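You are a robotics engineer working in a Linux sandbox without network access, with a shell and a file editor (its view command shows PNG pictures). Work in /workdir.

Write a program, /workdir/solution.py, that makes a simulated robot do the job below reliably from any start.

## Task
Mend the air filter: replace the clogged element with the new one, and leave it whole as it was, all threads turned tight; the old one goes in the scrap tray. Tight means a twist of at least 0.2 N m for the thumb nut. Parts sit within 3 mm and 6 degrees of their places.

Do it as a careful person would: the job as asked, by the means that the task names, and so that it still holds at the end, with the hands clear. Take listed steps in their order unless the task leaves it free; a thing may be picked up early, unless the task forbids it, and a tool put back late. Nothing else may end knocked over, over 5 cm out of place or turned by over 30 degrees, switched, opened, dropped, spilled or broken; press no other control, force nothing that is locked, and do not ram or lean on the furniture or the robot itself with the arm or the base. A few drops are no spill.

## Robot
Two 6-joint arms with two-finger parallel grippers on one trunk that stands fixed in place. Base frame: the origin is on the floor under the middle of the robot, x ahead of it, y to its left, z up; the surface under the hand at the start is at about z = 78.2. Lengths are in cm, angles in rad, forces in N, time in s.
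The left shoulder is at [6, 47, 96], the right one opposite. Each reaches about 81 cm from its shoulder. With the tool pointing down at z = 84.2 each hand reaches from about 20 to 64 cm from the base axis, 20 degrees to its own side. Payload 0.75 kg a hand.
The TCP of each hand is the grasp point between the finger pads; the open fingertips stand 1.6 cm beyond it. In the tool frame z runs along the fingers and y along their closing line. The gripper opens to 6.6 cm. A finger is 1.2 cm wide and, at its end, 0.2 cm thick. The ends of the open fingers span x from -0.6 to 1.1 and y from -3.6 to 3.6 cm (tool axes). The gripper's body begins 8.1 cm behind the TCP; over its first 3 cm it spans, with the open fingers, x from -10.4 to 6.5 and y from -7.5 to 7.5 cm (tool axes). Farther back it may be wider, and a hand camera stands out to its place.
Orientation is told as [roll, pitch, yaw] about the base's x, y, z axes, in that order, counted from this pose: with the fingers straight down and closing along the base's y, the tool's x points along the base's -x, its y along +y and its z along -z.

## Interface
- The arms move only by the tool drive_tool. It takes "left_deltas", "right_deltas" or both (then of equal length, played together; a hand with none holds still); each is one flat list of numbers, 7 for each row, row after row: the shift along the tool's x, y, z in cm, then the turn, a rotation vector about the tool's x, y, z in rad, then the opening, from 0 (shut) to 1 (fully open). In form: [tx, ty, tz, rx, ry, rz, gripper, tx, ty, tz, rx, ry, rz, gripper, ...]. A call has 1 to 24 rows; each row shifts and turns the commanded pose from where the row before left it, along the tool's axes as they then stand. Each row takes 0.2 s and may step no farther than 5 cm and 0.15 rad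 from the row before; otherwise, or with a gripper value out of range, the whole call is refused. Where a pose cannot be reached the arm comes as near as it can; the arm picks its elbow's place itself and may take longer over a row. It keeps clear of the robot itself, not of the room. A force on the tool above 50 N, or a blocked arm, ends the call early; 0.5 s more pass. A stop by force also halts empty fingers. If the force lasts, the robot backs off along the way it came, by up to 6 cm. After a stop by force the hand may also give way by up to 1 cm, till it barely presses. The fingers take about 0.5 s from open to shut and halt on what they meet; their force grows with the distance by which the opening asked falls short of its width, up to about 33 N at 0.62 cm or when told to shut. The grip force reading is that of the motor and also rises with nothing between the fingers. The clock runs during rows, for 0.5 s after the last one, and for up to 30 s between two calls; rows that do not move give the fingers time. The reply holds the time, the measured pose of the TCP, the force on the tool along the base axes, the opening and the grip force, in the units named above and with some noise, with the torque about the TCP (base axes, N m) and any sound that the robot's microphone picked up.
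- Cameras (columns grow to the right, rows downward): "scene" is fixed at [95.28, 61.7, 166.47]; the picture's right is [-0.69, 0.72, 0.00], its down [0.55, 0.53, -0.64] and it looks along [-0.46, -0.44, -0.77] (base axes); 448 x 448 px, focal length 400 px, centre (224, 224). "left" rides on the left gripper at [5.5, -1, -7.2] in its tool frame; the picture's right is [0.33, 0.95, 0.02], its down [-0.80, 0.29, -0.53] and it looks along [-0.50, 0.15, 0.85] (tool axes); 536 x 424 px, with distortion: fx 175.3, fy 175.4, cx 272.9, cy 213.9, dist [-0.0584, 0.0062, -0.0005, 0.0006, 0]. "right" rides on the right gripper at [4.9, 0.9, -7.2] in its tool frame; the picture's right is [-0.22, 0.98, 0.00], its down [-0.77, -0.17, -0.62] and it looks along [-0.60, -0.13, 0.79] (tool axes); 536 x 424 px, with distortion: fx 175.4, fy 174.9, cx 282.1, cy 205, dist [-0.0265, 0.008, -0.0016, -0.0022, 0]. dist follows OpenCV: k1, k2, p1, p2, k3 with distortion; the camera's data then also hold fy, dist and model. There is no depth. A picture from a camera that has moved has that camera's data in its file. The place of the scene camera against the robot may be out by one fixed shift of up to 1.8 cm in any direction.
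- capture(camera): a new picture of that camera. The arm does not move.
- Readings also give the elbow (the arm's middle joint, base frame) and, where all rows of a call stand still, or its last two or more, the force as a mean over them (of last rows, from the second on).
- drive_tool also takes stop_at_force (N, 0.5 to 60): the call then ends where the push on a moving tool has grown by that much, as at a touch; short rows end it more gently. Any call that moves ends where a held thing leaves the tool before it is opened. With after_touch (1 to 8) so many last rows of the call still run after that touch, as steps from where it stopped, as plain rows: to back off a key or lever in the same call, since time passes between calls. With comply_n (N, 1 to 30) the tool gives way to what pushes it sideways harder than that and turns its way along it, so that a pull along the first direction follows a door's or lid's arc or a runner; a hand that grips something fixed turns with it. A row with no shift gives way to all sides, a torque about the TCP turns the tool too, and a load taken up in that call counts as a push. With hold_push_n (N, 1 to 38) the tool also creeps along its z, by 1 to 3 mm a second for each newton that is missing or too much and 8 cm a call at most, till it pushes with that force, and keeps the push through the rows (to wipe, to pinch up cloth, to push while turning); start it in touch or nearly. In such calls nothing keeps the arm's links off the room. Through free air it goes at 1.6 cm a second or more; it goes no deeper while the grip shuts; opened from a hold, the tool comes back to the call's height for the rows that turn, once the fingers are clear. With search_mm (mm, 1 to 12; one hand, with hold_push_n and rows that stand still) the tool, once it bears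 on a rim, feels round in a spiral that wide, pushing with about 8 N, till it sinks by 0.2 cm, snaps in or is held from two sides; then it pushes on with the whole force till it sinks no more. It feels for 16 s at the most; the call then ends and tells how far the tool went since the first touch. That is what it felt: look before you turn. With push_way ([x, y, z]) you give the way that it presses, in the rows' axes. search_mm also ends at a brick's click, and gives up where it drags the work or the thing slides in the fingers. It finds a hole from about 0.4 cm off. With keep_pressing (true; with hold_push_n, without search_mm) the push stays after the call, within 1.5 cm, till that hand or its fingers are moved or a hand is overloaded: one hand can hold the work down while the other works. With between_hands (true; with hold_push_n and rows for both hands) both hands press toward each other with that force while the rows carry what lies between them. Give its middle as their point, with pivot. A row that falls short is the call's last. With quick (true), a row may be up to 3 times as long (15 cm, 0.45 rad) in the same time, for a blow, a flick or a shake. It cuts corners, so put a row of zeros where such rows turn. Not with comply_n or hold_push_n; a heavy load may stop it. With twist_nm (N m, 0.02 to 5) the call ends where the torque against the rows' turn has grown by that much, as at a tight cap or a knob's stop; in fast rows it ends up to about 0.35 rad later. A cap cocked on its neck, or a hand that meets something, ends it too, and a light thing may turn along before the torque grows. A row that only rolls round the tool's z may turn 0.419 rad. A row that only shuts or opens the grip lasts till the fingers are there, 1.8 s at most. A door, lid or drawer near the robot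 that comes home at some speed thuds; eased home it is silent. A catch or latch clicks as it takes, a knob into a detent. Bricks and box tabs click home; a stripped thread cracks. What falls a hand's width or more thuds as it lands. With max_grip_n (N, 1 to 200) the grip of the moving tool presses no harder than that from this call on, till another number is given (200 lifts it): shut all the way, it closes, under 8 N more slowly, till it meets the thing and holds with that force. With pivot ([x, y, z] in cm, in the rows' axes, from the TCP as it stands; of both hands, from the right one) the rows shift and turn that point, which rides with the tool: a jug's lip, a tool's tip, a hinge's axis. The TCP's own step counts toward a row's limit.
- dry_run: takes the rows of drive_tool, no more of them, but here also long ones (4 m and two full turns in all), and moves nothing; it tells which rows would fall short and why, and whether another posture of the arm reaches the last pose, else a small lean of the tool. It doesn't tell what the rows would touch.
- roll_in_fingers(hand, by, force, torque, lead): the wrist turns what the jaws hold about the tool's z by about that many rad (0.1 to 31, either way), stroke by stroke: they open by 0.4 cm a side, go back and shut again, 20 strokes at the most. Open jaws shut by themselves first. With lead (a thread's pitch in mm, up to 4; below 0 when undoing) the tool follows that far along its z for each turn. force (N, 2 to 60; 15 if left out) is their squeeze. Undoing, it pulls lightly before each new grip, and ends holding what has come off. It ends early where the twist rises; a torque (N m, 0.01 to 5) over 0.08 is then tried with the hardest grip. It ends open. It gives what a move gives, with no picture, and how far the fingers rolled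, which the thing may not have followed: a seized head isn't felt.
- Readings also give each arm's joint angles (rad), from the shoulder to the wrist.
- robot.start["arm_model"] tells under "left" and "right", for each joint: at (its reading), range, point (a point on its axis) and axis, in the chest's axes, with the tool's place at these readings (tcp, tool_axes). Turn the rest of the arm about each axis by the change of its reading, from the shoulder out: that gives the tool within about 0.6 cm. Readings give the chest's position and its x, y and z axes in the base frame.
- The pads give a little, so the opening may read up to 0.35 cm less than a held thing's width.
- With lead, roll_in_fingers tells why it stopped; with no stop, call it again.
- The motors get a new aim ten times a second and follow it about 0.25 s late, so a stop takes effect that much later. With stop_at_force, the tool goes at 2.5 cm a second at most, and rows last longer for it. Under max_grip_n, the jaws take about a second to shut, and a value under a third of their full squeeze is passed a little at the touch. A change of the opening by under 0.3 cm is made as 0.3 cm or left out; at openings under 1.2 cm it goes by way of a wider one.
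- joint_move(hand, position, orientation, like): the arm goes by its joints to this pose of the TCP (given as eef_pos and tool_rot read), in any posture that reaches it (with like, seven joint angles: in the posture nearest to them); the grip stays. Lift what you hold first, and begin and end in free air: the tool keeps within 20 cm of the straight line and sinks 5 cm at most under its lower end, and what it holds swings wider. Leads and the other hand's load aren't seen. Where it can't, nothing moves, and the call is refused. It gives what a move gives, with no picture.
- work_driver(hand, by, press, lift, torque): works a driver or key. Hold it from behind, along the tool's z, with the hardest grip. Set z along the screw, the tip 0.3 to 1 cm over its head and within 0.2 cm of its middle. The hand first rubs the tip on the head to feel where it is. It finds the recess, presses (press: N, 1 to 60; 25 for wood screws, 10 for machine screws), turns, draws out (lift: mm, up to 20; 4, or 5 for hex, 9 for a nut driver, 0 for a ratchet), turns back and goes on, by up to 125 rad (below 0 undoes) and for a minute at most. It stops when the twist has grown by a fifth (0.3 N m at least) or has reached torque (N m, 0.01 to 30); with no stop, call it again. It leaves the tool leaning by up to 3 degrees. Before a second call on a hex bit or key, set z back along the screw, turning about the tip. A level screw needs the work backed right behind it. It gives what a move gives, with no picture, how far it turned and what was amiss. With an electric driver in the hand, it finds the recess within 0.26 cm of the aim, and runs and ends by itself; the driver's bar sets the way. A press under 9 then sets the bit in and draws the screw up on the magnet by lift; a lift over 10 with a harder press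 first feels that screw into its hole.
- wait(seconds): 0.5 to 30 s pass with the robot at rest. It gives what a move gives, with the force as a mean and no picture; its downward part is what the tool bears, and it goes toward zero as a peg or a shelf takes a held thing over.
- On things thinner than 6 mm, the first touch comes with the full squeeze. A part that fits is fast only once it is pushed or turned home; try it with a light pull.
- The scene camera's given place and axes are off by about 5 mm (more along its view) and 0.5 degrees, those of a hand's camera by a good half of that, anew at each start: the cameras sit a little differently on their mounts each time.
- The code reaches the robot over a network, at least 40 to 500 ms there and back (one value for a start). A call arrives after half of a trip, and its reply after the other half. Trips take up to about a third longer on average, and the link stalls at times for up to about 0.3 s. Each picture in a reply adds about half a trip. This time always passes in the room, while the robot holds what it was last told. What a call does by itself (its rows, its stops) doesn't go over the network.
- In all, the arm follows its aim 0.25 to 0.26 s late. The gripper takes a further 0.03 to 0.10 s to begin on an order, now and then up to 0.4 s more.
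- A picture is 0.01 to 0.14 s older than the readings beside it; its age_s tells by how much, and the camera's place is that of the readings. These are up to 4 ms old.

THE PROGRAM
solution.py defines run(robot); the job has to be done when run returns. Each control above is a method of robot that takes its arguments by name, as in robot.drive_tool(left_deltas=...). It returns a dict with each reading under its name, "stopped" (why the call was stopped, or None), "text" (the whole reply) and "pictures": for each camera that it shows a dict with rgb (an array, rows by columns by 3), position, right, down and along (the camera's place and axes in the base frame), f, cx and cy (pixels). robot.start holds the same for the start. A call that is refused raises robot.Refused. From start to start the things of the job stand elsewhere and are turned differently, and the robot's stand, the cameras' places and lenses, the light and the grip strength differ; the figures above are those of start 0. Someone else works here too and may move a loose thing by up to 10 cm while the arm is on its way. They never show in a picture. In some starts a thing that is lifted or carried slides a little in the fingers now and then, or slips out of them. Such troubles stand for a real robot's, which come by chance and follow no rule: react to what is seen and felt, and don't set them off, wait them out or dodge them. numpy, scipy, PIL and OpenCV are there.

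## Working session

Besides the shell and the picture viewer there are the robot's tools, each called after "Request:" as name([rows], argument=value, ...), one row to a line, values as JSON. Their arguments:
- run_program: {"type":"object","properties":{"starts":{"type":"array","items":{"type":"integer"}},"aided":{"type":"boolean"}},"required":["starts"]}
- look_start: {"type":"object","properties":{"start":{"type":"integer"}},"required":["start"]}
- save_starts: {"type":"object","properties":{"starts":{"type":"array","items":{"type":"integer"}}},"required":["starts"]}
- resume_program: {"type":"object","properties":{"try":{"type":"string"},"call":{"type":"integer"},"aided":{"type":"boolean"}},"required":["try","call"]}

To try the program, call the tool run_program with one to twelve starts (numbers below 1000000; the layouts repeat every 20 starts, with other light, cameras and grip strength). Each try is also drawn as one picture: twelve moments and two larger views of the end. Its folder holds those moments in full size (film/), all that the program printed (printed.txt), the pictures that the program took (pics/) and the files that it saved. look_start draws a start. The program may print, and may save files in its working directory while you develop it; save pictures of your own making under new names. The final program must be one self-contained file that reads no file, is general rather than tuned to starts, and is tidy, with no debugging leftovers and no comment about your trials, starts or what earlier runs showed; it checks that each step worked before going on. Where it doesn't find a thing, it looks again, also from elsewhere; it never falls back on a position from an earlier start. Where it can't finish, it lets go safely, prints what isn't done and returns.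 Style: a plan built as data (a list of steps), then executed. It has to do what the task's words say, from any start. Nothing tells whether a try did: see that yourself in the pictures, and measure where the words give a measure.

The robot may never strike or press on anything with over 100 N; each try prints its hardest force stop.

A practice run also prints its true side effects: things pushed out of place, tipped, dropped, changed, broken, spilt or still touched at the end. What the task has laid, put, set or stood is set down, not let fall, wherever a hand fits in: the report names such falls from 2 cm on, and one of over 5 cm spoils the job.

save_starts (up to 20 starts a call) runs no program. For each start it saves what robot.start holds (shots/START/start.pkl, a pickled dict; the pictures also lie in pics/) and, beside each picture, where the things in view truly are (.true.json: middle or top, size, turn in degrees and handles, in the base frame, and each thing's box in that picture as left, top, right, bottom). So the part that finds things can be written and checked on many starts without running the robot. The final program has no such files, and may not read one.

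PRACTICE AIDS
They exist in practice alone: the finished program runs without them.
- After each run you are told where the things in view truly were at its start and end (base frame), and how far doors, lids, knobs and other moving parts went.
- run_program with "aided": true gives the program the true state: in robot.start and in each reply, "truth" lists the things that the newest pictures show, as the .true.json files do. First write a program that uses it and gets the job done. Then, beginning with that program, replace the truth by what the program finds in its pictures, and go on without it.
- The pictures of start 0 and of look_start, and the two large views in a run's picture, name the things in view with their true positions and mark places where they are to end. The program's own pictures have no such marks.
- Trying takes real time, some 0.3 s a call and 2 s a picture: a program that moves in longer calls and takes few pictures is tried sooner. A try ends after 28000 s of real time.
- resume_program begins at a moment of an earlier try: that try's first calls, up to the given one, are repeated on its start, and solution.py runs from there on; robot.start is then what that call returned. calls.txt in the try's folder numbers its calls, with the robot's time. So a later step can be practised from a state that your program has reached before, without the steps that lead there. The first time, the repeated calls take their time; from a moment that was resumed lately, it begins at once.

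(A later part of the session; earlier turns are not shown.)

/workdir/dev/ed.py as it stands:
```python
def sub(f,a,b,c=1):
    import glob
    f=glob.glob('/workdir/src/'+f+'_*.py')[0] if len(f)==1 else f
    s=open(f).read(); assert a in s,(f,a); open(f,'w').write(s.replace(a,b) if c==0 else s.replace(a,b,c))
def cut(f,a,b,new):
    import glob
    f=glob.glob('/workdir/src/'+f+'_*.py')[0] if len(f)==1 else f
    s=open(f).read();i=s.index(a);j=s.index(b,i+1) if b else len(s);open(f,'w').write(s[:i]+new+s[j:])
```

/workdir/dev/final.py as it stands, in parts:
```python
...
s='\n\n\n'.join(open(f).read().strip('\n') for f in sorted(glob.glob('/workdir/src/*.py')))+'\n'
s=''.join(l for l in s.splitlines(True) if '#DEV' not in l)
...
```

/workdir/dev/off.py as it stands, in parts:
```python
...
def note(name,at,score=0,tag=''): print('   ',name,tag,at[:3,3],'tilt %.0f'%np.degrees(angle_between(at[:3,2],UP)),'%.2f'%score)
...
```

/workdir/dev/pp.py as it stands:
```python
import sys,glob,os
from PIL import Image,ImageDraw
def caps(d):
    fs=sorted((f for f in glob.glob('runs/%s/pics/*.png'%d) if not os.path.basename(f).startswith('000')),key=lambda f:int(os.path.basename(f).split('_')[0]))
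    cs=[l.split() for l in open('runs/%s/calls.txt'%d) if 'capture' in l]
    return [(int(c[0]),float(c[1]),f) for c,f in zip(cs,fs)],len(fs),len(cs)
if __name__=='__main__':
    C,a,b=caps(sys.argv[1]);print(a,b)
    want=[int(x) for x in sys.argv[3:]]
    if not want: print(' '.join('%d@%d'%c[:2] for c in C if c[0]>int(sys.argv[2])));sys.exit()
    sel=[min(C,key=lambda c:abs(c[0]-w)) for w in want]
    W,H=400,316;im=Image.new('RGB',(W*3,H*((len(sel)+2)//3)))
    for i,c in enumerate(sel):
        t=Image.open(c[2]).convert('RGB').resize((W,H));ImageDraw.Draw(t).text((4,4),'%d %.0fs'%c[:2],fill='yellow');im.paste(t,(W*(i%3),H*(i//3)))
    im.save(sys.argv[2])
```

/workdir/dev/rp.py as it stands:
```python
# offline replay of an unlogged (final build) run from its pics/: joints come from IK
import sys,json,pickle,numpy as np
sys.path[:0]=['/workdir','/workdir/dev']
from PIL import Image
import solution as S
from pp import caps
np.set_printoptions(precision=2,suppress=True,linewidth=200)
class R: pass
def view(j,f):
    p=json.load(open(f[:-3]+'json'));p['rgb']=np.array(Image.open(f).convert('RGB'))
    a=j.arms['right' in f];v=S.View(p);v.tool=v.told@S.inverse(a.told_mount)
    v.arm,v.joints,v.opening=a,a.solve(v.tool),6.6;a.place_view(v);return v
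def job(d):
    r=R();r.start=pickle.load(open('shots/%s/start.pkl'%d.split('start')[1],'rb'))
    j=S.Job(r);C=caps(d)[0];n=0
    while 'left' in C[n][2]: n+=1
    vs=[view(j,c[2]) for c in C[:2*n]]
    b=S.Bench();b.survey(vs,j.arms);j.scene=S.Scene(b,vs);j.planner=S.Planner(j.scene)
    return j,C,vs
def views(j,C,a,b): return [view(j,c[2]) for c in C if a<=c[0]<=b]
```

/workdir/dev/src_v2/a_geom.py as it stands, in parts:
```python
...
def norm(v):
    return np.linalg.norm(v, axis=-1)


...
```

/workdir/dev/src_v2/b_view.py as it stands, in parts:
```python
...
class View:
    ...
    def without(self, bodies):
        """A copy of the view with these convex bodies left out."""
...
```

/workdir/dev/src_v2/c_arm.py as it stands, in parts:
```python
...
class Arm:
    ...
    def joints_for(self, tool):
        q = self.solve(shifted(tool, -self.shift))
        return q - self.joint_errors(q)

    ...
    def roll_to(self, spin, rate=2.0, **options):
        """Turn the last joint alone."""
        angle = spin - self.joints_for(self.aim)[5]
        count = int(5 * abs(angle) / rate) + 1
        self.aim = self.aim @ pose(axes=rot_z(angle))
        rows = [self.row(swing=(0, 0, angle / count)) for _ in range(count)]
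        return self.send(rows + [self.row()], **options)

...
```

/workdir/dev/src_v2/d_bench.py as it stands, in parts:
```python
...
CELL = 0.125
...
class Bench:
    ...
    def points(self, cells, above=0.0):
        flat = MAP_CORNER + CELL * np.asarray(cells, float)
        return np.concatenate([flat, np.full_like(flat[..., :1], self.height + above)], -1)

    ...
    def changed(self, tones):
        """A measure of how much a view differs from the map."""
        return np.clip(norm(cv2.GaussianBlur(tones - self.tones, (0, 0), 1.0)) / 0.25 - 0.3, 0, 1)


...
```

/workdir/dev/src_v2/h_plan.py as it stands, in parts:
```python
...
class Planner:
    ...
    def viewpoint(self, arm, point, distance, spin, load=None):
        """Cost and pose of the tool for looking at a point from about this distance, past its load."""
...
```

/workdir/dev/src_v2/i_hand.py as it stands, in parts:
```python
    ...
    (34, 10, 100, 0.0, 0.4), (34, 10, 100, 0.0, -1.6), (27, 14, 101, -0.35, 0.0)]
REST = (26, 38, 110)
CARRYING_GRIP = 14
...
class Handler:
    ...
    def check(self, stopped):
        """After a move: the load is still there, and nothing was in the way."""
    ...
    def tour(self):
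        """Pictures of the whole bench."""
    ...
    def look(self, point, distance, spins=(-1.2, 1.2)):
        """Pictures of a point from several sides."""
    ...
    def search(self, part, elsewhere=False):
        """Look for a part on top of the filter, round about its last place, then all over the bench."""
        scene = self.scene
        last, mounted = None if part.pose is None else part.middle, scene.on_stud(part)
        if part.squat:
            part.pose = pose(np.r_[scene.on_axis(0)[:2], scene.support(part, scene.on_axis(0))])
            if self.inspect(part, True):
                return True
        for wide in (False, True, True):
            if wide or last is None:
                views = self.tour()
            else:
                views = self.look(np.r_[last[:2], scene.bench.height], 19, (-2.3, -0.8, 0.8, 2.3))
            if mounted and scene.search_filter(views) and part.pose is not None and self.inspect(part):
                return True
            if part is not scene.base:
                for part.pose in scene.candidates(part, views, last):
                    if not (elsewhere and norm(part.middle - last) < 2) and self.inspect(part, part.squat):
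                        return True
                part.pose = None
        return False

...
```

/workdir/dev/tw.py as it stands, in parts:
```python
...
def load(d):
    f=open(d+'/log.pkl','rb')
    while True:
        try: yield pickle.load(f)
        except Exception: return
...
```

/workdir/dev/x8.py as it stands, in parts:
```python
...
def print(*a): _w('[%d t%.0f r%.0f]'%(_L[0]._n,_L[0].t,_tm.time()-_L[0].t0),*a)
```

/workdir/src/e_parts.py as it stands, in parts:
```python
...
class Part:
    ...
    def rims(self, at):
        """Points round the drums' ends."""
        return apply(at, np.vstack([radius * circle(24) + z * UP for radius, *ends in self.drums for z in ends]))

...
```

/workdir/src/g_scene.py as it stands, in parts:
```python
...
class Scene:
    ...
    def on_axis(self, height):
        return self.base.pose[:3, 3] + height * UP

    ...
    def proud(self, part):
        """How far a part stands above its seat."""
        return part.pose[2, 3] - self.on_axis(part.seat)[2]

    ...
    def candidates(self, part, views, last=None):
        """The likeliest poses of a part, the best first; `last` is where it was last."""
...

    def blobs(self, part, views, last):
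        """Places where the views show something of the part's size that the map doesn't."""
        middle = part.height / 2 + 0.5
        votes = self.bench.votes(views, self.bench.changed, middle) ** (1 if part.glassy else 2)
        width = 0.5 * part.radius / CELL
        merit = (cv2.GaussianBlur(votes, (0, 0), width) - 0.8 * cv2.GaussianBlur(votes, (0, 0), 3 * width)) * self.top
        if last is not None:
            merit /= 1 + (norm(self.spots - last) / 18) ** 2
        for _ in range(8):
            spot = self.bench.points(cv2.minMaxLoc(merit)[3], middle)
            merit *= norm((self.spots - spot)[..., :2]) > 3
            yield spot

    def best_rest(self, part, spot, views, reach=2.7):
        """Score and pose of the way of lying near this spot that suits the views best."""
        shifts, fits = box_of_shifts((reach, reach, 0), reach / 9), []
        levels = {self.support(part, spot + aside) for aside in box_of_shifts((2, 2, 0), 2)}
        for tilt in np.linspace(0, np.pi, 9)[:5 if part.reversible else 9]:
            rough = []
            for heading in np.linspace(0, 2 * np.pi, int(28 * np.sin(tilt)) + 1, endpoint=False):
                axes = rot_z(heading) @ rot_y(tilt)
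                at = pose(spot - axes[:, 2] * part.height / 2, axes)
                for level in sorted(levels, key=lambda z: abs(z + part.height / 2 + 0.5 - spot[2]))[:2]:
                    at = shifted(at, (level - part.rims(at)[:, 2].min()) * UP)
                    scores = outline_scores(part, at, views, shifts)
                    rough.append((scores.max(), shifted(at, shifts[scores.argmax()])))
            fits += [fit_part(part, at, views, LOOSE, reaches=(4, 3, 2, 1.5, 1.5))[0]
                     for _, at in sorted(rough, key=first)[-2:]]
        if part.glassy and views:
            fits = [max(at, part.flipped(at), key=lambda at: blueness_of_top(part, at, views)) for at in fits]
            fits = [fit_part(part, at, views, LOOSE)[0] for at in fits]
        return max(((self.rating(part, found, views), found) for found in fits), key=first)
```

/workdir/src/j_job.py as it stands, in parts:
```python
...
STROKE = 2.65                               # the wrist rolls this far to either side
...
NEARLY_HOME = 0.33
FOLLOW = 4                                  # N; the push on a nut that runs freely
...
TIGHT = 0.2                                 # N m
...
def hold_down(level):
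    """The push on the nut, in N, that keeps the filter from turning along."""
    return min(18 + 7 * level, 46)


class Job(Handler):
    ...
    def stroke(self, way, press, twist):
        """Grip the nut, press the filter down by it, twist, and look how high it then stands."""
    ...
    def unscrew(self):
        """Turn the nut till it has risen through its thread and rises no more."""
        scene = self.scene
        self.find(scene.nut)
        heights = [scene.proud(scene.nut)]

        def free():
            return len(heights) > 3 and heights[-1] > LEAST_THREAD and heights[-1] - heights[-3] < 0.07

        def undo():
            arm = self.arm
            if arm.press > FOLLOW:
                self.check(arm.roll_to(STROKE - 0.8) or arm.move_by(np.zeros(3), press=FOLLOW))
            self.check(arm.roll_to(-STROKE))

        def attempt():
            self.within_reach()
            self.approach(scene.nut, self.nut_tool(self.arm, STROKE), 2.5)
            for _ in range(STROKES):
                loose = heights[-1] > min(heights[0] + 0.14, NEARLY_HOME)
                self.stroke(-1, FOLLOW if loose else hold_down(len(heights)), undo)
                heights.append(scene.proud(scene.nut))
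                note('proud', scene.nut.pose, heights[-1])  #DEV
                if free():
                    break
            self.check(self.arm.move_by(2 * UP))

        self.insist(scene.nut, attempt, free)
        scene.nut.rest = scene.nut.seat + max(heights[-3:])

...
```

```bash
cd /workdir/dev && cp -r ../src src_v3 && python - <<'EOF'
from ed import *
sub('j','''        heights = [scene.proud(scene.nut)]
''','''        heights, runs = [scene.proud(scene.nut)], [False]      # after each full stroke; whether each was full
''')
sub('j','''        def undo():
            arm = self.arm
''','''        def undo():
            """Break the nut loose under the push, then spin it for as long as it doesn't drag on the filter."""
            arm = self.arm
''')
sub('j','''            self.check(arm.roll_to(-STROKE))
''','''            for spin in np.linspace(arm.joints_for(arm.aim)[5] - 0.25, -STROKE, 8):
                self.check(arm.roll_to(spin))
                if abs(arm.twist) > TIGHT + 0.03 * runs.count(False):
                    note('drag', arm.pose, arm.twist)  #DEV
                    break
            runs.append(spin == -STROKE)
''')
sub('j','''                loose = heights[-1] > min(heights[0] + 0.14, NEARLY_HOME)
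                self.stroke(-1, FOLLOW if loose else hold_down(len(heights)), undo)
                heights.append(scene.proud(scene.nut))
''','''                rising = runs[-1] and heights[-1] > heights[0] + 0.04 * (len(heights) - 2)
                self.stroke(-1, FOLLOW if rising or heights[-1] > NEARLY_HOME else hold_down(len(runs)), undo)
                if runs[-1]:
                    heights.append(scene.proud(scene.nut))
''')
cut('g','    def blobs(self','    def best_rest(','''    def blobs(self, part, views, last):
        """Places where the views show something of the part's size and colour that the map doesn't."""
        def new(tones):
            warmth = np.clip((tones[..., 0] + tones[..., 1] - 0.2) / 0.5, 0.2, 1) if part.hues else 1
            return warmth * self.bench.changed(tones)

        middle = part.height / 2 + 0.5
        votes = self.bench.votes(views, new, middle) ** (1 if part.glassy else 2)
        width = 0.5 * part.radius / CELL
        merit = (cv2.GaussianBlur(votes, (0, 0), width) - 0.8 * cv2.GaussianBlur(votes, (0, 0), 3 * width)) * self.top
        if last is not None:
            merit /= 1 + (norm(self.spots - last) / 18) ** 2
        for _ in range(20 if last is None else 8):
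            spot = self.bench.points(cv2.minMaxLoc(merit)[3], middle)
            merit *= norm((self.spots - spot)[..., :2]) > 3
            yield spot

''')
sub('i','''        for wide in (False, True, True):
            if wide or last is None:
                views = self.tour()
            else:
                views = self.look(np.r_[last[:2], scene.bench.height], 19, (-2.3, -0.8, 0.8, 2.3))
''','''        for where in ('nearby', 'all over', 'outskirts'):
            if where == 'nearby' and last is not None:
                views = self.look(np.r_[last[:2], scene.bench.height], 19, (-2.3, -0.8, 0.8, 2.3))
            else:
                views = self.tour()
            for x, y in OUTSKIRTS if where == 'outskirts' else ():
                views += self.look(np.array([x, y, scene.bench.height]), 15, (-1.6, 0, 1.6))
''')
sub('i','scene.candidates(part, views, last):',"scene.candidates(part, views, None if where == 'outskirts' else last):")
sub('i','''REST = (26''','''OUTSKIRTS = [(36, -38), (56, -38), (63, -14), (63, 12), (63, 28), (34, 30)]
REST = (26''')
EOF
cd .. && python dev/final.py && cat > dev/r206c.py <<'EOF'
from rp import *
j=pickle.load(open('dev/j206.pkl','rb'));C=caps('044_start206')[0];sc=j.scene;P=sc.parts
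V=views(j,C,465,517)
for n in('retainer','thumb nut'):
    r=P[n];keep=r.pose;r.pose=None
    for last in(sc.on_axis(0),None): print(n,last is None,[c[:3,3] for c in sc.candidates(r,V,last)])
    r.pose=keep
r=P['retainer'];known=[o for o in P.values() if o is not r and o.pose is not None]
W=[v.without([x for o in known for x in o.rims(o.pose).reshape(len(o.drums),-1,3)]) for v in V]
print(' '.join('%.0f,%.0f'%tuple(s[:2]) for s in sc.blobs(r,W,sc.on_axis(0))))
for x,y in S.OUTSKIRTS: print(x,y,[[round(float(j.planner.viewpoint(a,np.array([x,y,sc.bench.height]),15,s)[0]),1) for s in(-1.6,0,1.6)] for a in j.arms])
EOF
python dev/r206c.py
```

```text
once ['run']
attrs never read set()
undefined {'trouble'}
2035 lines; long: []
[]
retainer False [array([ 55.37, -10.93,  80.09])]
retainer True [array([ 55.38, -10.91,  80.07])]
thumb nut False [array([38.19, 17.13, 78.28])]
thumb nut True [array([38.19, 17.13, 78.28])]
50,-9 47,-10 53,-8 64,23 44,-10 55,-10 56,-13 46,-26
36 -38 [[2.0, 2.0, 2.5], [0.0, 0.0, 0.0]]
56 -38 [[inf, inf, inf], [0.0, 0.0, 0.0]]
63 -14 [[inf, inf, inf], [0.4, 0.4, 0.4]]
63 12 [[0.5, 0.5, 0.5], [2.6, 2.6, 2.6]]
63 28 [[inf, inf, inf], [inf, inf, inf]]
34 30 [[0.3, 0.0, 0.0], [2.5, 2.5, 2.5]]
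```

```bash
cd /workdir && ls src dev runs | head -150 && wc -l src/* solution.py && cat dev/r206c.py
```

```text
dev:
an0.py
an1.py
an2.py
an3.py
an4.py
an5.py
an6.py
an7.py
an8.py
an9.py
ba0.py
col.py
e1.py
e2.py
e3.py
e4.py
e5.py
e6.py
e_next.py
ed.py
exp0.py
final.py
final_v1.py
final_v2.py
final_v3.py
fm.pkl
fp.py
fp2.py
fp3.py
gs.py
gs2.py
j206.pkl
jd.py
kb.py
kin0.py
ld.py
logger.py
mk.sh
mont.py
nn.py
off.py
pc.py
pp.py
r206.py
r206b.py
r206c.py
r213.py
rd.py
rp.py
rs.py
sl.py
sm.py
src_v2
src_v3
sv.py
t1.py
t2.py
t3.py
t4.py
t5.py
t58.py
t58b.py
t6.py
t6.sh
t7.py
t71.py
t8.py
t9.py
tail.py
tw.py
tx.py
tyaw.py
u1.py
u2.py
u3.py
u4.py
u5.py
u6.py
u7.py
u8.py
u9.py
v1.py
v2.py
v3.py
x1.py
x10.py
x11.py
x2.py
x3.py
x4.py
x5.py
x6.py
x7.py
x8.py
x9.py
zz.py

runs:
002_start17
003_start0
004_start0
004_start3
004_start7
005_start3
006_start17
007_start20
007_start21
007_start22
007_start23
007_start24
007_start25
007_start26
007_start27
007_start28
007_start29
008_start25
009_start25
010_start25
011_start25
012_start25
012_start27
013_start25
013_start27
014_start27
015_start27
016_start27
017_start22
017_start24
017_start26
017_start28
018_start26
019_start24
019_start26
019_start40
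019_start41
020_start23
020_start29
020_start30
020_start31
020_start40
020_start41
021_start32
021_start33
021_start34
021_start35
021_start36
021_start37
021_start38
021_start39
   120 src/a_geom.py
    91 src/b_view.py
   253 src/c_arm.py
   205 src/d_bench.py
   249 src/e_parts.py
    30 src/f_things.py
   252 src/g_scene.py
   180 src/h_plan.py
   267 src/i_hand.py
   409 src/j_job.py
  2035 solution.py
  4091 total
from rp import *
j=pickle.load(open('dev/j206.pkl','rb'));C=caps('044_start206')[0];sc=j.scene;P=sc.parts
V=views(j,C,465,517)
for n in('retainer','thumb nut'):
    r=P[n];keep=r.pose;r.pose=None
    for last in(sc.on_axis(0),None): print(n,last is None,[c[:3,3] for c in sc.candidates(r,V,last)])
    r.pose=keep
r=P['retainer'];known=[o for o in P.values() if o is not r and o.pose is not None]
W=[v.without([x for o in known for x in o.rims(o.pose).reshape(len(o.drums),-1,3)]) for v in V]
print(' '.join('%.0f,%.0f'%tuple(s[:2]) for s in sc.blobs(r,W,sc.on_axis(0))))
for x,y in S.OUTSKIRTS: print(x,y,[[round(float(j.planner.viewpoint(a,np.array([x,y,sc.bench.height]),15,s)[0]),1) for s in(-1.6,0,1.6)] for a in j.arms])
```

```bash
cd /workdir && cat src/g_scene.py src/e_parts.py src/f_things.py
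```

```text
# ---------------------------------------------------------------- the scene

# How far off a guess at a part's pose may be (see fit_part).
FIXED = 1e-4
STANDING = (0.5, 0.5, 0.01, FIXED, FIXED, FIXED, 0.02)
UPRIGHT = (0.5, 0.5, 0.5, FIXED, FIXED, FIXED, FIXED)
LOOSE = (0.5, 0.5, 0.4, 0.2, 0.2, 0.2, FIXED)
HELD = (0.3, 0.1, 0.3, 0.005, 0.1, 0.005, FIXED)


def convincing(part, score, strict=False):
    return score > (0.36 if not part.glassy else 0.31 if strict else 0.25)


class Scene:
    """Where the things are, and how to find them in pictures."""

    def __init__(self, bench, views):
        self.bench = bench
        self.blocks = {name: Block(name, **kind) for name, kind in BLOCKS.items()}
        self.plate, self.tray = self.blocks['plate'], self.blocks['scrap tray']
        self.spots = bench.points(bench.cells)
        flat = cv2.morphologyEx(bench.bare.astype(np.uint8), cv2.MORPH_OPEN, disc(2 / CELL))
        patches = cv2.findContours(flat, cv2.RETR_EXTERNAL, cv2.CHAIN_APPROX_SIMPLE)[0]
        sure, likely = (cv2.fillConvexPoly(np.zeros_like(flat), cv2.convexHull(border), 1)
                        for border in (max(patches, key=cv2.contourArea), np.vstack(patches)))
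        self.room = self.bare_room(sure > 0)
        self.open = np.ones(MAP_SHAPE, bool)
        leaflet = self.blocks['leaflet']
        if leaflet.find(bench, views, self.spots[..., 1] > 10):
            local = apply(inverse(leaflet.pose), self.spots)
            self.open = (local[..., 1] < 0) | (abs(local[..., 0]) > 10)
        self.top = self.open & (cv2.dilate(likely, disc(2 / CELL)) > 0)
        for block in (self.plate, self.tray):
            if not block.find(bench, views, self.open):
                raise Failure(f'the {block.name} is not to be seen')
        self.blocks['board'].find(bench, views, self.open)
        self.scale, foot = self.measure_filter(views)
        self.parts = {name: Part(name, scale=self.scale, **kind) for name, kind in PARTS.items()}
        self.base, self.nut = self.parts['base'], self.parts['thumb nut']
        for part in self.parts.values():
            part.screens = [other for other in self.parts.values() if other is not part and not other.glassy]
            if part.name != 'new element':
                part.pose = shifted(foot, part.seat * UP)
        self.home = self.on_axis(0)
        self.base_edges = Part('base', scale=self.scale, **BASE_EDGES)
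        self.base_edges.screens = self.base.screens

    def measure_filter(self, views):
        """The whole filter's size and the pose of its foot."""
        drums = [drum for name in ('base', 'clogged element', 'retainer', 'thumb nut') for drum in PARTS[name]['drums']]
        foot, shifts = pose(self.plate.pose[:3, 3]), box_of_shifts((0.9, 0.9, 0), 0.15)
        models = {scale: Part('filter', drums, PARTS['base']['bores'], scale=scale)
                  for scale in np.arange(0.88, 1.1, 0.0125)}
        scale = max(models, key=lambda s: outline_scores(models[s], foot, views, shifts).max())
        foot, size = fit_part(models[scale], foot, views, (1, 1, 0.1, FIXED, FIXED, FIXED, 0.01),
                              start=best_shift(models[scale], foot, views, shifts))
        return scale * size, foot

    def bare_room(self, top):
        """Per cell, how far it is to clutter, to a hose or, less a margin, to the bench's edge."""
        def distances(inside):
            return CELL * cv2.distanceTransform(inside.astype(np.uint8), cv2.DIST_L2, 5)

        dark = cv2.morphologyEx(self.bench.tones[..., 2], cv2.MORPH_BLACKHAT, disc(0.8 / CELL))
        around = box_of_shifts((3, 3, 0), CELL).reshape(49, 49, 3)
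        lines = [np.uint8((abs(around @ rot_z(a)[0]) < 0.6 * CELL) & (norm(around) < 3))
                 for a in np.arange(0, np.pi, 0.1)]
        hoses = np.max([cv2.morphologyEx(dark, cv2.MORPH_OPEN, line) for line in lines], 0) > 1.5 * dark[top].mean()
        bare = cv2.morphologyEx(self.bench.bare.astype(np.uint8), cv2.MORPH_CLOSE, disc(0.6 / CELL)) > 0
        return np.minimum(distances(bare & ~hoses), distances(top) - 4)

    # what is known
    def things(self):
        return [thing for thing in (*self.blocks.values(), *self.parts.values()) if thing.pose is not None]

    def support(self, part, point):
        """The height of what a part would rest on there."""
        tops = [self.bench.height + block.height_under(point) for block in self.things() if isinstance(block, Block)]
        stack = [other for other in self.parts.values() if other not in (part, self.base) and self.on_stud(other)]
        return max(tops + [other.pose[2, 3] + other.height for other in stack
                           if norm((point - other.middle)[:2]) < other.radius])

    def on_axis(self, height):
        return self.base.pose[:3, 3] + height * UP

    def on_stud(self, part):
        if part.pose is None:
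            return False
        off = part.pose[:3, 3] - self.on_axis(self.base.height)
        return norm(off[:2]) < 0.8 and off[2] < -0.15 and part.tilt < 0.4

    def proud(self, part):
        """How far a part stands above its seat."""
        return part.pose[2, 3] - self.on_axis(part.seat)[2]

    def whole_filter(self):
        return [self.plate] + [part for part in self.parts.values() if self.on_stud(part)]

    def shift_filter(self, by):
        for thing in self.whole_filter():
            thing.pose = shifted(thing.pose, by)
        self.plate.pose[:2, 3] = self.base.pose[:2, 3]

    def let_fall(self, part):
        """Take a part to have come down right below where it was."""
        if norm((part.middle - self.on_axis(0))[:2]) < 1:
            part.pose = pose(self.on_axis(part.seat))
        else:
            part.pose = pose(np.r_[part.middle[:2], self.support(part, part.middle)])

    # finding things near where they were
    def refit_filter(self, views, reach=1.0):
        """Update the filter's place if the views show enough of its base about there."""
        model, before = self.base_edges, self.base.pose
        if sum(len(model.edges(view, before)[0]) for view in views) < 60:
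            return False
        start = best_shift(model, before, views, box_of_shifts((reach, reach, 0), 0.125))
        found, _ = fit_part(model, start, views, STANDING)
        score = outline_score(model, found, views)
        note('filter', found, score, len(views))  #DEV
        if score > 0.44:
            self.shift_filter((found - before)[:3, 3] * [1, 1, 0])
        return score > 0.44

    def filter_turn(self, views):
        """How far the views show the filter to have been turned clockwise on the bench."""
        plate = copy.copy(self.plate)
        plate.find(self.bench, views, norm((self.spots - self.on_axis(0))[..., :2]) < 0.4)
        along, across, _ = plate.pose[:3, 0] @ self.plate.pose[:3, :3]
        return -np.arctan2(across * np.sign(along), abs(along))

    def rating(self, part, at, views):
        """The outline's score, less for the wrong colour and for a pose that reaches into something solid."""
        body = np.vstack([part.rims(at), apply(at, part.height / 2 * UP)])
        sunk = self.bench.height - body[:, 2].min()
        if part.squat:
            sunk = max(sunk, *(-1.3 * other.distance(body).min() for other in part.screens if other.pose is not None))
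        colour = share_in_colour(part, at, views) - 0.65 if part.hues else 0
        return outline_score(part, at, views) + 0.2 * colour - 0.6 * max(0, sunk - 0.4)

    def refit(self, part, views, any_way_up=False):
        """Update a part's pose if the views show it about where it is thought to be."""
        if self.on_stud(part) and not self.refit_filter(views):
            return False
        if part is self.base or part.glassy and self.on_stud(part) and len(views) == 1:
            return True
        guess = part.pose
        if len(views) == 1:
            options = [(guess, (1, 1, 0), STANDING, 1.0)]
        else:
            options = [(guess, (0.75, 0.75, 0.75), LOOSE, 0.93)]
            if part.tilt < 0.45:
                options.append((pose(part.middle - part.height / 2 * UP), (0.75, 0.75, 0.75), UPRIGHT, 1.0))
        if any_way_up:
            _, lying = self.best_rest(part, part.middle, views, 2.7 if self.on_stud(part) else 1.35)
            options.append((lying, (0, 0, 0), LOOSE, 0.9))
        fits = []
        for at, reach, spread, favour in options:
            start = best_shift(part, at, views, box_of_shifts(reach, 0.125))
            found, _ = fit_part(part, start, views, spread, reaches=(4, 3, 2, 1.5, 1.5))
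            fits.append((favour * self.rating(part, found, views), found))
        score, found = max(fits, key=first)
        note(part.name, found, score, len(views))  #DEV
        faint = found[2, 2] < 0.9 and (part.glassy or len(views) == 1)      # on its side it shows fewer clear edges
        there = convincing(part, score * (1.45 if faint else 1), len(views) > 1)
        if there:
            part.pose = found
        return there

    @staticmethod
    def refit_held(part, views, tool):
        """The pose of a held part that may have slid or swung between the fingers, or None."""
        pinch, fits = apply(tool, PINCH), []
        shifts = box_of_shifts((1.5, 0, 1.5), 0.1) @ tool[:3, :3].T
        starts = [part.pose] + [
            best_shift(part, pose(pinch, turn(swing * tool[:3, 1])) @ shifted(part.pose, -pinch), views, shifts)
            for swing in np.linspace(-0.45, 0.45, 7)]
        for start in starts:
            found, _ = fit_part(part, start, views, HELD, axes=tool[:3, :3])
            doubt = 0.03 * norm((found - part.pose)[:3, 3]) + 0.15 * norm((found - part.pose)[:3, 2])
            fits.append((outline_score(part, found, views) - doubt, found))
        score, found = max(fits, key=first)
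        note(part.name, found, score, 'held')  #DEV
        return found if convincing(part, 1.15 * score) else None

    # finding things anywhere
    def search_filter(self, views):
        if not self.plate.find(self.bench, views, self.open):
            return False
        self.shift_filter((self.plate.pose[:3, 3] - self.base.pose[:3, 3]) * [1, 1, 0])
        return self.refit_filter(views, 2.5)

    def candidates(self, part, views, last=None):
        """The likeliest poses of a part, the best first; `last` is where it was last."""
        known = [other for other in self.parts.values() if other is not part and other.pose is not None]
        bodies = [rims for other in known for rims in other.rims(other.pose).reshape(len(other.drums), -1, 3)]
        if part.glassy:
            known += [self.plate, self.tray]
            bodies.append(self.plate.corners())
        views, fits = [view.without(bodies) for view in views], []
        for spot in self.blobs(part, views, last):
            near = sorted((view for view in views if view.sees(view.project(spot[None]))[0]),
                          key=lambda view: norm(view.eye - spot))[:6]
            score, found = self.best_rest(part, spot, near)
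            score *= len(near) / (len(near) + 2)
            if part.glassy and near and blueness_of_top(part, found, near) < -0.25:
                continue
            note(part.name, found, score, 'search %d' % len(near))  #DEV
            body = np.vstack([part.rims(found), apply(found, part.height / 2 * UP)])
            if convincing(part, 1.6 * score) and all(other.distance(body).min() > -0.7 for other in known):
                fits.append((-score, found))
                if convincing(part, score) and not part.glassy:
                    break
        return [found for _, found in sorted(fits, key=first)[:3]]

    def blobs(self, part, views, last):
        """Places where the views show something of the part's size and colour that the map doesn't."""
        def new(tones):
            warmth = np.clip((tones[..., 0] + tones[..., 1] - 0.2) / 0.5, 0.2, 1) if part.hues else 1
            return warmth * self.bench.changed(tones)

        middle = part.height / 2 + 0.5
        votes = self.bench.votes(views, new, middle) ** (1 if part.glassy else 2)
        width = 0.5 * part.radius / CELL
        merit = (cv2.GaussianBlur(votes, (0, 0), width) - 0.8 * cv2.GaussianBlur(votes, (0, 0), 3 * width)) * self.top
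        if last is not None:
            merit /= 1 + (norm(self.spots - last) / 18) ** 2
        for _ in range(20 if last is None else 8):
            spot = self.bench.points(cv2.minMaxLoc(merit)[3], middle)
            merit *= norm((self.spots - spot)[..., :2]) > 3
            yield spot

    def best_rest(self, part, spot, views, reach=2.7):
        """Score and pose of the way of lying near this spot that suits the views best."""
        shifts, fits = box_of_shifts((reach, reach, 0), reach / 9), []
        levels = {self.support(part, spot + aside) for aside in box_of_shifts((2, 2, 0), 2)}
        for tilt in np.linspace(0, np.pi, 9)[:5 if part.reversible else 9]:
            rough = []
            for heading in np.linspace(0, 2 * np.pi, int(28 * np.sin(tilt)) + 1, endpoint=False):
                axes = rot_z(heading) @ rot_y(tilt)
                at = pose(spot - axes[:, 2] * part.height / 2, axes)
                for level in sorted(levels, key=lambda z: abs(z + part.height / 2 + 0.5 - spot[2]))[:2]:
                    at = shifted(at, (level - part.rims(at)[:, 2].min()) * UP)
                    scores = outline_scores(part, at, views, shifts)
                    rough.append((scores.max(), shifted(at, shifts[scores.argmax()])))
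            fits += [fit_part(part, at, views, LOOSE, reaches=(4, 3, 2, 1.5, 1.5))[0]
                     for _, at in sorted(rough, key=first)[-2:]]
        if part.glassy and views:
            fits = [max(at, part.flipped(at), key=lambda at: blueness_of_top(part, at, views)) for at in fits]
            fits = [fit_part(part, at, views, LOOSE)[0] for at in fits]
        return max(((self.rating(part, found, views), found) for found in fits), key=first)
# ---------------------------------------------------------------- round parts

class Part:
    """A round part: drums (radius, bottom, top) on one axis, and the mouths of bores (radius, height).

    Sizes are those of the full-size filter, times the scale found in the pictures.  The
    pose has its origin in the middle of the underside and its z along the axis.  `handle`
    is the radius and height at which it is gripped, `seat` its height in the filter, and
    `gates` are the heights at which it can catch on its way down there.  `hues` are the
    least and the most red-green and green-blue of a part that has a colour of its own.
    """

    def __init__(self, name, drums, bores, handle=(0, 0), seat=0.0, gates=(), hues=None, glassy=False, scale=1.0):
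        self.name, self.hues, self.glassy, self.pose = name, hues, glassy, None
        self.drums, self.bores, self.handle, self.seat, self.gates = (
            scale * np.array(sizes, float) for sizes in (drums, bores, handle, seat, gates))
        self.radius, _, self.height = self.drums.max(0)
        self.rest = self.seat               # the height to which it sinks by its own weight
        self.screens = []                   # the parts that may hide this one
        self.squat = self.height < 1.5 * self.radius
        self.reversible = np.allclose(self.drums[:, 0], self.drums[::-1, 0])

    @property
    def middle(self):
        return apply(self.pose, [0, 0, self.height / 2])

    @property
    def lowest(self):
        return self.rims(self.pose)[:, 2].min()

    @property
    def tilt(self):
        return angle_between(self.pose[:3, 2], UP)

    @property
    def hold(self):
        """Radius and height at which to grip the part now: by its widest drum if that covers the handle."""
        radius, bottom, top = max(self.drums, key=first)
        return (radius, (bottom + top) / 2) if self.squat and self.tilt > 1 else self.handle

    def flipped(self, at):
        return at @ pose(self.height * UP, rot_y(np.pi))

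    def rims(self, at):
        """Points round the drums' ends."""
        return apply(at, np.vstack([radius * circle(24) + z * UP for radius, *ends in self.drums for z in ends]))

    def distance(self, points):
        local = apply(inverse(self.pose), points)[..., None, :]
        radius, bottom, top = self.drums.T
        beyond = np.maximum(bottom - local[..., 2], local[..., 2] - top)
        return np.maximum(norm(local[..., :2]) - radius, beyond).min(-1)

    def hides(self, points, eye, at, grown=0.0):
        """Which of these points the part, in pose `at`, hides from the eye."""
        start = apply(inverse(at), points)
        way = apply(inverse(at), eye) - start
        rise = np.where(abs(way[..., 2]) < 1e-6, 1e-6, way[..., 2])
        nearest = -(start[..., :2] * way[..., :2]).sum(-1) / ((way[..., :2] ** 2).sum(-1) + 1e-9)
        hidden = np.zeros(start.shape[:-1], bool)
        for radius, bottom, top in self.drums + [grown, -grown, grown]:
            a, b = (bottom - start[..., 2]) / rise, (top - start[..., 2]) / rise
            enter, leave = np.maximum(np.minimum(a, b), 0), np.minimum(np.maximum(a, b), 1)
            passing = start[..., :2] + np.clip(nearest, enter, leave)[..., None] * way[..., :2]
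            hidden |= (enter < leave) & (norm(passing) < radius)
        return hidden

    def outline(self, at, eye, spacing):
        """Points and tangents, in the part's own axes, of the edges that the eye can see."""
        local_eye, edges = apply(inverse(at), eye), []
        for radius, z in [(radius, z) for radius, *ends in self.drums for z in ends] + list(self.bores):
            count = int(2 * np.pi * max(radius, 1.5 if self.glassy else 0.6) / spacing)
            edges.append([radius * circle(count) + z * UP, np.cross(UP, circle(count))])
        for (radius, bottom, top), side in itertools.product(self.drums, (1, -1)):
            if norm(local_eye[:2]) > 1.1 * radius:
                a = np.arctan2(local_eye[1], local_eye[0]) + side * np.arccos(radius / norm(local_eye[:2]))
                z = np.arange(bottom + spacing / 2, top - spacing / 4, spacing)[:, None]
                edges.append(np.broadcast_arrays(radius * rot_z(a)[:, 0] + z * UP, UP))
        edges = np.concatenate(edges, 1)
        return edges[:, ~self.hides(edges[0], local_eye, np.eye(4), -0.02)]

    def edges(self, view, at, spacing=0.2):
        """The outline's points in the part's axes, their pixels and their normals there."""
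        local, tangents = self.outline(at, view.eye, spacing)
        pixels, ahead = view.project(apply(at, [local, local + 0.02 * tangents]))
        seen = view.sees(pixels)
        for other in self.screens:
            if other.pose is not None:
                seen &= ~other.hides(apply(at, local), view.eye, other.pose, -0.03)
        return local[seen], pixels[seen], (unit(ahead - pixels)[:, ::-1] * [1, -1])[seen]


def outline_scores(part, at, views, shifts, spacing=0.35):
    """How well the part's outline, moved by each of the shifts, lies on edges: 0 to 1."""
    total, count = np.zeros(len(shifts)), 10
    for view in views:
        local, _, normals = part.edges(view, at, spacing)
        x, y = normals.T
        contrast = sample(view.contrast, view.project(apply(at, local) + shifts[:, None]))
        total += (contrast * np.c_[x * x - y * y, 2 * x * y]).sum((1, 2))
        count += len(local)
    return total / count


def outline_score(part, at, views):
    return float(outline_scores(part, at, views, np.zeros((1, 3)), 0.2)[0])


def hues_at(points, views):
    """Red-green and green-blue of these points, wherever the views show them."""
    colours = [sample(view.image, view.project(points))[view.sees(view.project(points))] for view in views]
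    return -np.diff(np.log(np.vstack(colours + [np.zeros((0, 3))]) + 8))


def blueness_of_top(part, at, views):
    """How blue the part's upper face looks: the glass is thickest at its closed end."""
    face = np.vstack([share * part.radius * circle(16) for share in (0.4, 0.6, 0.8)]) + part.height * UP
    hues = hues_at(apply(at, face), views)
    return -hues.sum() / (len(hues) + 1)


def share_in_colour(part, at, views):
    """How much of the part shows its own colour."""
    hues = hues_at(0.7 * part.rims(at) + 0.3 * apply(at, part.height / 2 * UP), views)
    return ((part.hues[0] < hues) & (hues < part.hues[1])).all(1).sum() / (len(hues) + 1)


def box_of_shifts(reach, step):
    axes = [step * np.arange(-round(r / step), round(r / step) + 1) for r in reach]
    return np.stack(np.meshgrid(*axes), -1).reshape(-1, 3)


def best_shift(part, at, views, shifts):
    scores = outline_scores(part, at, views, shifts)
    return shifted(at, shifts[scores.argmax()])


def nearest_edges(view, pixels, normals, reach):
    """For each pixel, how far along its normal the likeliest edge lies, and its weight."""
    steps = np.arange(-reach - 1, reach + 1.01, 0.25)
    lines = pixels[:, None] + steps[None, :, None] * normals[:, None]
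    aside = (normals[:, ::-1] * [1, -1])[:, None]
    profile = sum(sample(view.image, lines + k * aside) for k in (-1, 0, 1)) / 3
    strength = norm(profile[:, 6:] - profile[:, :-6]) / 1.5
    steps, inner = steps[4:-4], strength[:, 1:-1]
    peaks = (inner >= strength[:, :-2]) & (inner > strength[:, 2:]) & view.sees(lines[:, 4:-4])
    merit = peaks * np.sqrt(inner) * np.exp(-0.7 * (steps / reach) ** 2)
    best, rows = merit.argmax(1), np.arange(len(pixels))
    found = (inner * peaks)[rows, best]
    return steps[best], found ** 2 / (found ** 2 + 6 ** 2)


def fit_part(part, guess, views, spread, start=None, axes=np.eye(3), reaches=(3, 2, 1.5, 1.5)):
    """The pose near the guess that puts the part's outline on the pictures' edges.

    `spread` tells how far off the guess may be: shift and turn along `axes`, then size.
    Returns the pose and the factor by which the part seems larger than thought.
    """
    spread = np.array(spread, float)
    middle = np.array([0, 0, part.height / 2])

    def posed(x):
        values = x * spread
        turned = turn(axes @ values[3:6]) @ guess[:3, :3]
        return pose(apply(guess, middle) + axes @ values[:3] - turned @ middle, turned), 1 + values[6]

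    x = np.zeros(7)
    if start is not None:
        x[:3] = (apply(start, middle) - apply(guess, middle)) @ axes / spread[:3]
        x[3:6] = turn_vector(turn_onto(guess[:3, 2], start[:3, 2])) @ axes / spread[3:6]
    for reach in reaches:
        at, size = posed(x)
        found = []
        for view in views:
            local, _, normals = part.edges(view, at)
            if len(local) > 5:
                pixels = view.project(apply(at, local * size))
                offsets, weights = nearest_edges(view, pixels, normals, reach)
                found.append((view, local, pixels + offsets[:, None] * normals, normals, weights))
        if not found:
            break

        def misses(x):
            at, size = posed(x)
            return np.concatenate([((view.project(apply(at, local * size)) - target) * normals).sum(1)
                                   for view, local, target, normals, _ in found])

        trust = np.concatenate([item[4] for item in found])
        slopes = np.array([(misses(x + 1e-3 * unit_step) - misses(x)) / 1e-3 for unit_step in np.eye(7)]).T
        for _ in range(4):
            miss = misses(x)
            weighted = slopes.T * trust / (1 + (miss / (0.35 * reach)) ** 2)
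            x = x - np.linalg.solve(weighted @ slopes + np.eye(7), weighted @ miss + x)
    return posed(x)


# ---------------------------------------------------------------- square things

class Block:
    """A thing made of boxes (x from, x to, y from, y to, top) that stand on the bench.

    It is known by its outline and by its tone, give or take `leeway`, at the height `level`.
    """

    def __init__(self, name, boxes, level, tone, leeway, most_turn=np.pi / 2):
        self.name, self.boxes, self.level, self.most_turn = name, np.array(boxes, float), level, most_turn
        self.tone, self.leeway = np.float32(tone), np.float32(leeway)
        self.pose = None

    def beside(self, local):
        x, y = local[..., :1], local[..., 1:2]
        x0, x1, y0, y1, _ = self.boxes.T
        return np.maximum(np.maximum(x0 - x, x - x1), np.maximum(y0 - y, y - y1))

    def distance(self, points):
        local = apply(inverse(self.pose), points)
        return np.maximum(self.beside(local), local[..., 2:] - self.boxes[:, 4]).min(-1)

    def corners(self):
        """Those of the first box."""
        x0, x1, y0, y1, top = self.boxes[0]
        return apply(self.pose, list(itertools.product((x0, x1), (y0, y1), (0, top))))

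    def height_under(self, points):
        return ((self.beside(apply(inverse(self.pose), points)) < 0) * self.boxes[:, 4]).max(-1)

    def likeness(self, tones):
        squares = np.square((tones - self.tone) / self.leeway)
        return np.exp(-0.5 * (squares * squares).sum(-1))

    def find(self, bench, views, allowed):
        """Take the pose in the allowed cells where the tone best fills the outline, if any does."""
        votes = cv2.pyrDown(bench.votes(views, self.likeness, self.level))
        allowed, best = allowed[::2, ::2], 0.2
        found = None
        around = box_of_shifts((15, 15, 0), 2 * CELL).reshape(121, 121, 3)
        for yaw in np.arange(-self.most_turn, self.most_turn, 0.04):
            local = around @ rot_z(yaw)
            outside = self.beside(local).min(-1)
            weights = outside * np.exp(-0.5 * outside ** 2) * (abs(local[..., 1]) < 9)
            inner, outer = np.minimum(weights, 0), np.maximum(weights, 0)
            scores = cv2.filter2D(votes, -1, inner / inner.sum() - outer / outer.sum()) * allowed
            _, score, _, cell = cv2.minMaxLoc(scores)
            if score > best:
                best, found = score, pose(bench.points(2 * np.array(cell)), rot_z(yaw))
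        self.score = best  #DEV
        if found is not None:
            self.pose = found
        return found is not None


# ---------------------------------------------------------------- the things of this job

STUD_TOP = 12.75
ELEMENT = dict(drums=[(1.9, 0, 0.3), (1.8, 0.3, 4.9), (1.9, 4.9, 5.2)], bores=[(0.8, 0), (0.8, 5.2)],
               handle=(1.85, 3.7), seat=4.0, gates=[STUD_TOP, 5.2])
PARTS = {
    'base': dict(drums=[(3.4, 1.2, 4.6), (0.3, 4.6, STUD_TOP)], bores=[(3.0, 4.6)]),
    'clogged element': ELEMENT,
    'new element': ELEMENT,
    'retainer': dict(drums=[(2.0, 0, 0.45), (1.08, 0.45, 1.7)], bores=[(0.4, 0), (0.4, 1.7)],
                     handle=(1.08, 1.45), seat=9.2, gates=[STUD_TOP], hues=[(0.38, 0.15), (1.3, 1.5)]),
    'bowl': dict(drums=[(2.78, 0, 7.1), (2.52, 7.1, 7.37)], bores=[(0.48, 7.37)],
                 handle=(2.8, 5.8), seat=4.0, gates=[5.6], glassy=True),
    'thumb nut': dict(drums=[(0.75, 0, 0.6), (1.46, 0.6, 1.5)], bores=[(0.38, 0), (0.38, 1.5)],
                      handle=(1.46, 1.05), seat=11.4, gates=[STUD_TOP], hues=[(0.0, 0.35), (0.47, 2.0)]),
}
BASE_EDGES = dict(drums=[(0.3, 4.6, STUD_TOP)], bores=[(3.0, 4.6), (3.4, 4.6)])   # those that always show
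BLOCKS = {
    'leaflet': dict(boxes=[(-10 + 2 * k, 10, 0, 45, 3.6 * (k + 1)) for k in range(8)], level=0.3,
                    tone=(-0.15, -0.12, 0.8), leeway=(0.14, 0.17, 0.5), most_turn=0.5),
    'plate': dict(boxes=[(-6.3, 6.3, -4.8, 4.8, 1.15), (-6, 6, -1, 1, 3.2)], level=1.15,
                  tone=(-0.36, -0.16, 0), leeway=(0.2, 0.19, 0.6)),
    'board': dict(boxes=[(-5.5, 5.5, -4.5, 4.5, 0.9)], level=0.9,
                  tone=(0.1, 0.23, 0.35), leeway=(0.13, 0.2, 0.3)),
    'scrap tray': dict(boxes=[(-7.5, 7.5, -6, 6, 0.4), (-7.5, -7, -6, 6, 3), (7, 7.5, -6, 6, 3),
                              (-7.5, 7.5, -6, -5.5, 3), (-7.5, 7.5, 5.5, 6, 3)], level=2.2,
                       tone=(0.9, -0.1, -0.2), leeway=(0.48, 0.4, 1.0)),
}
```

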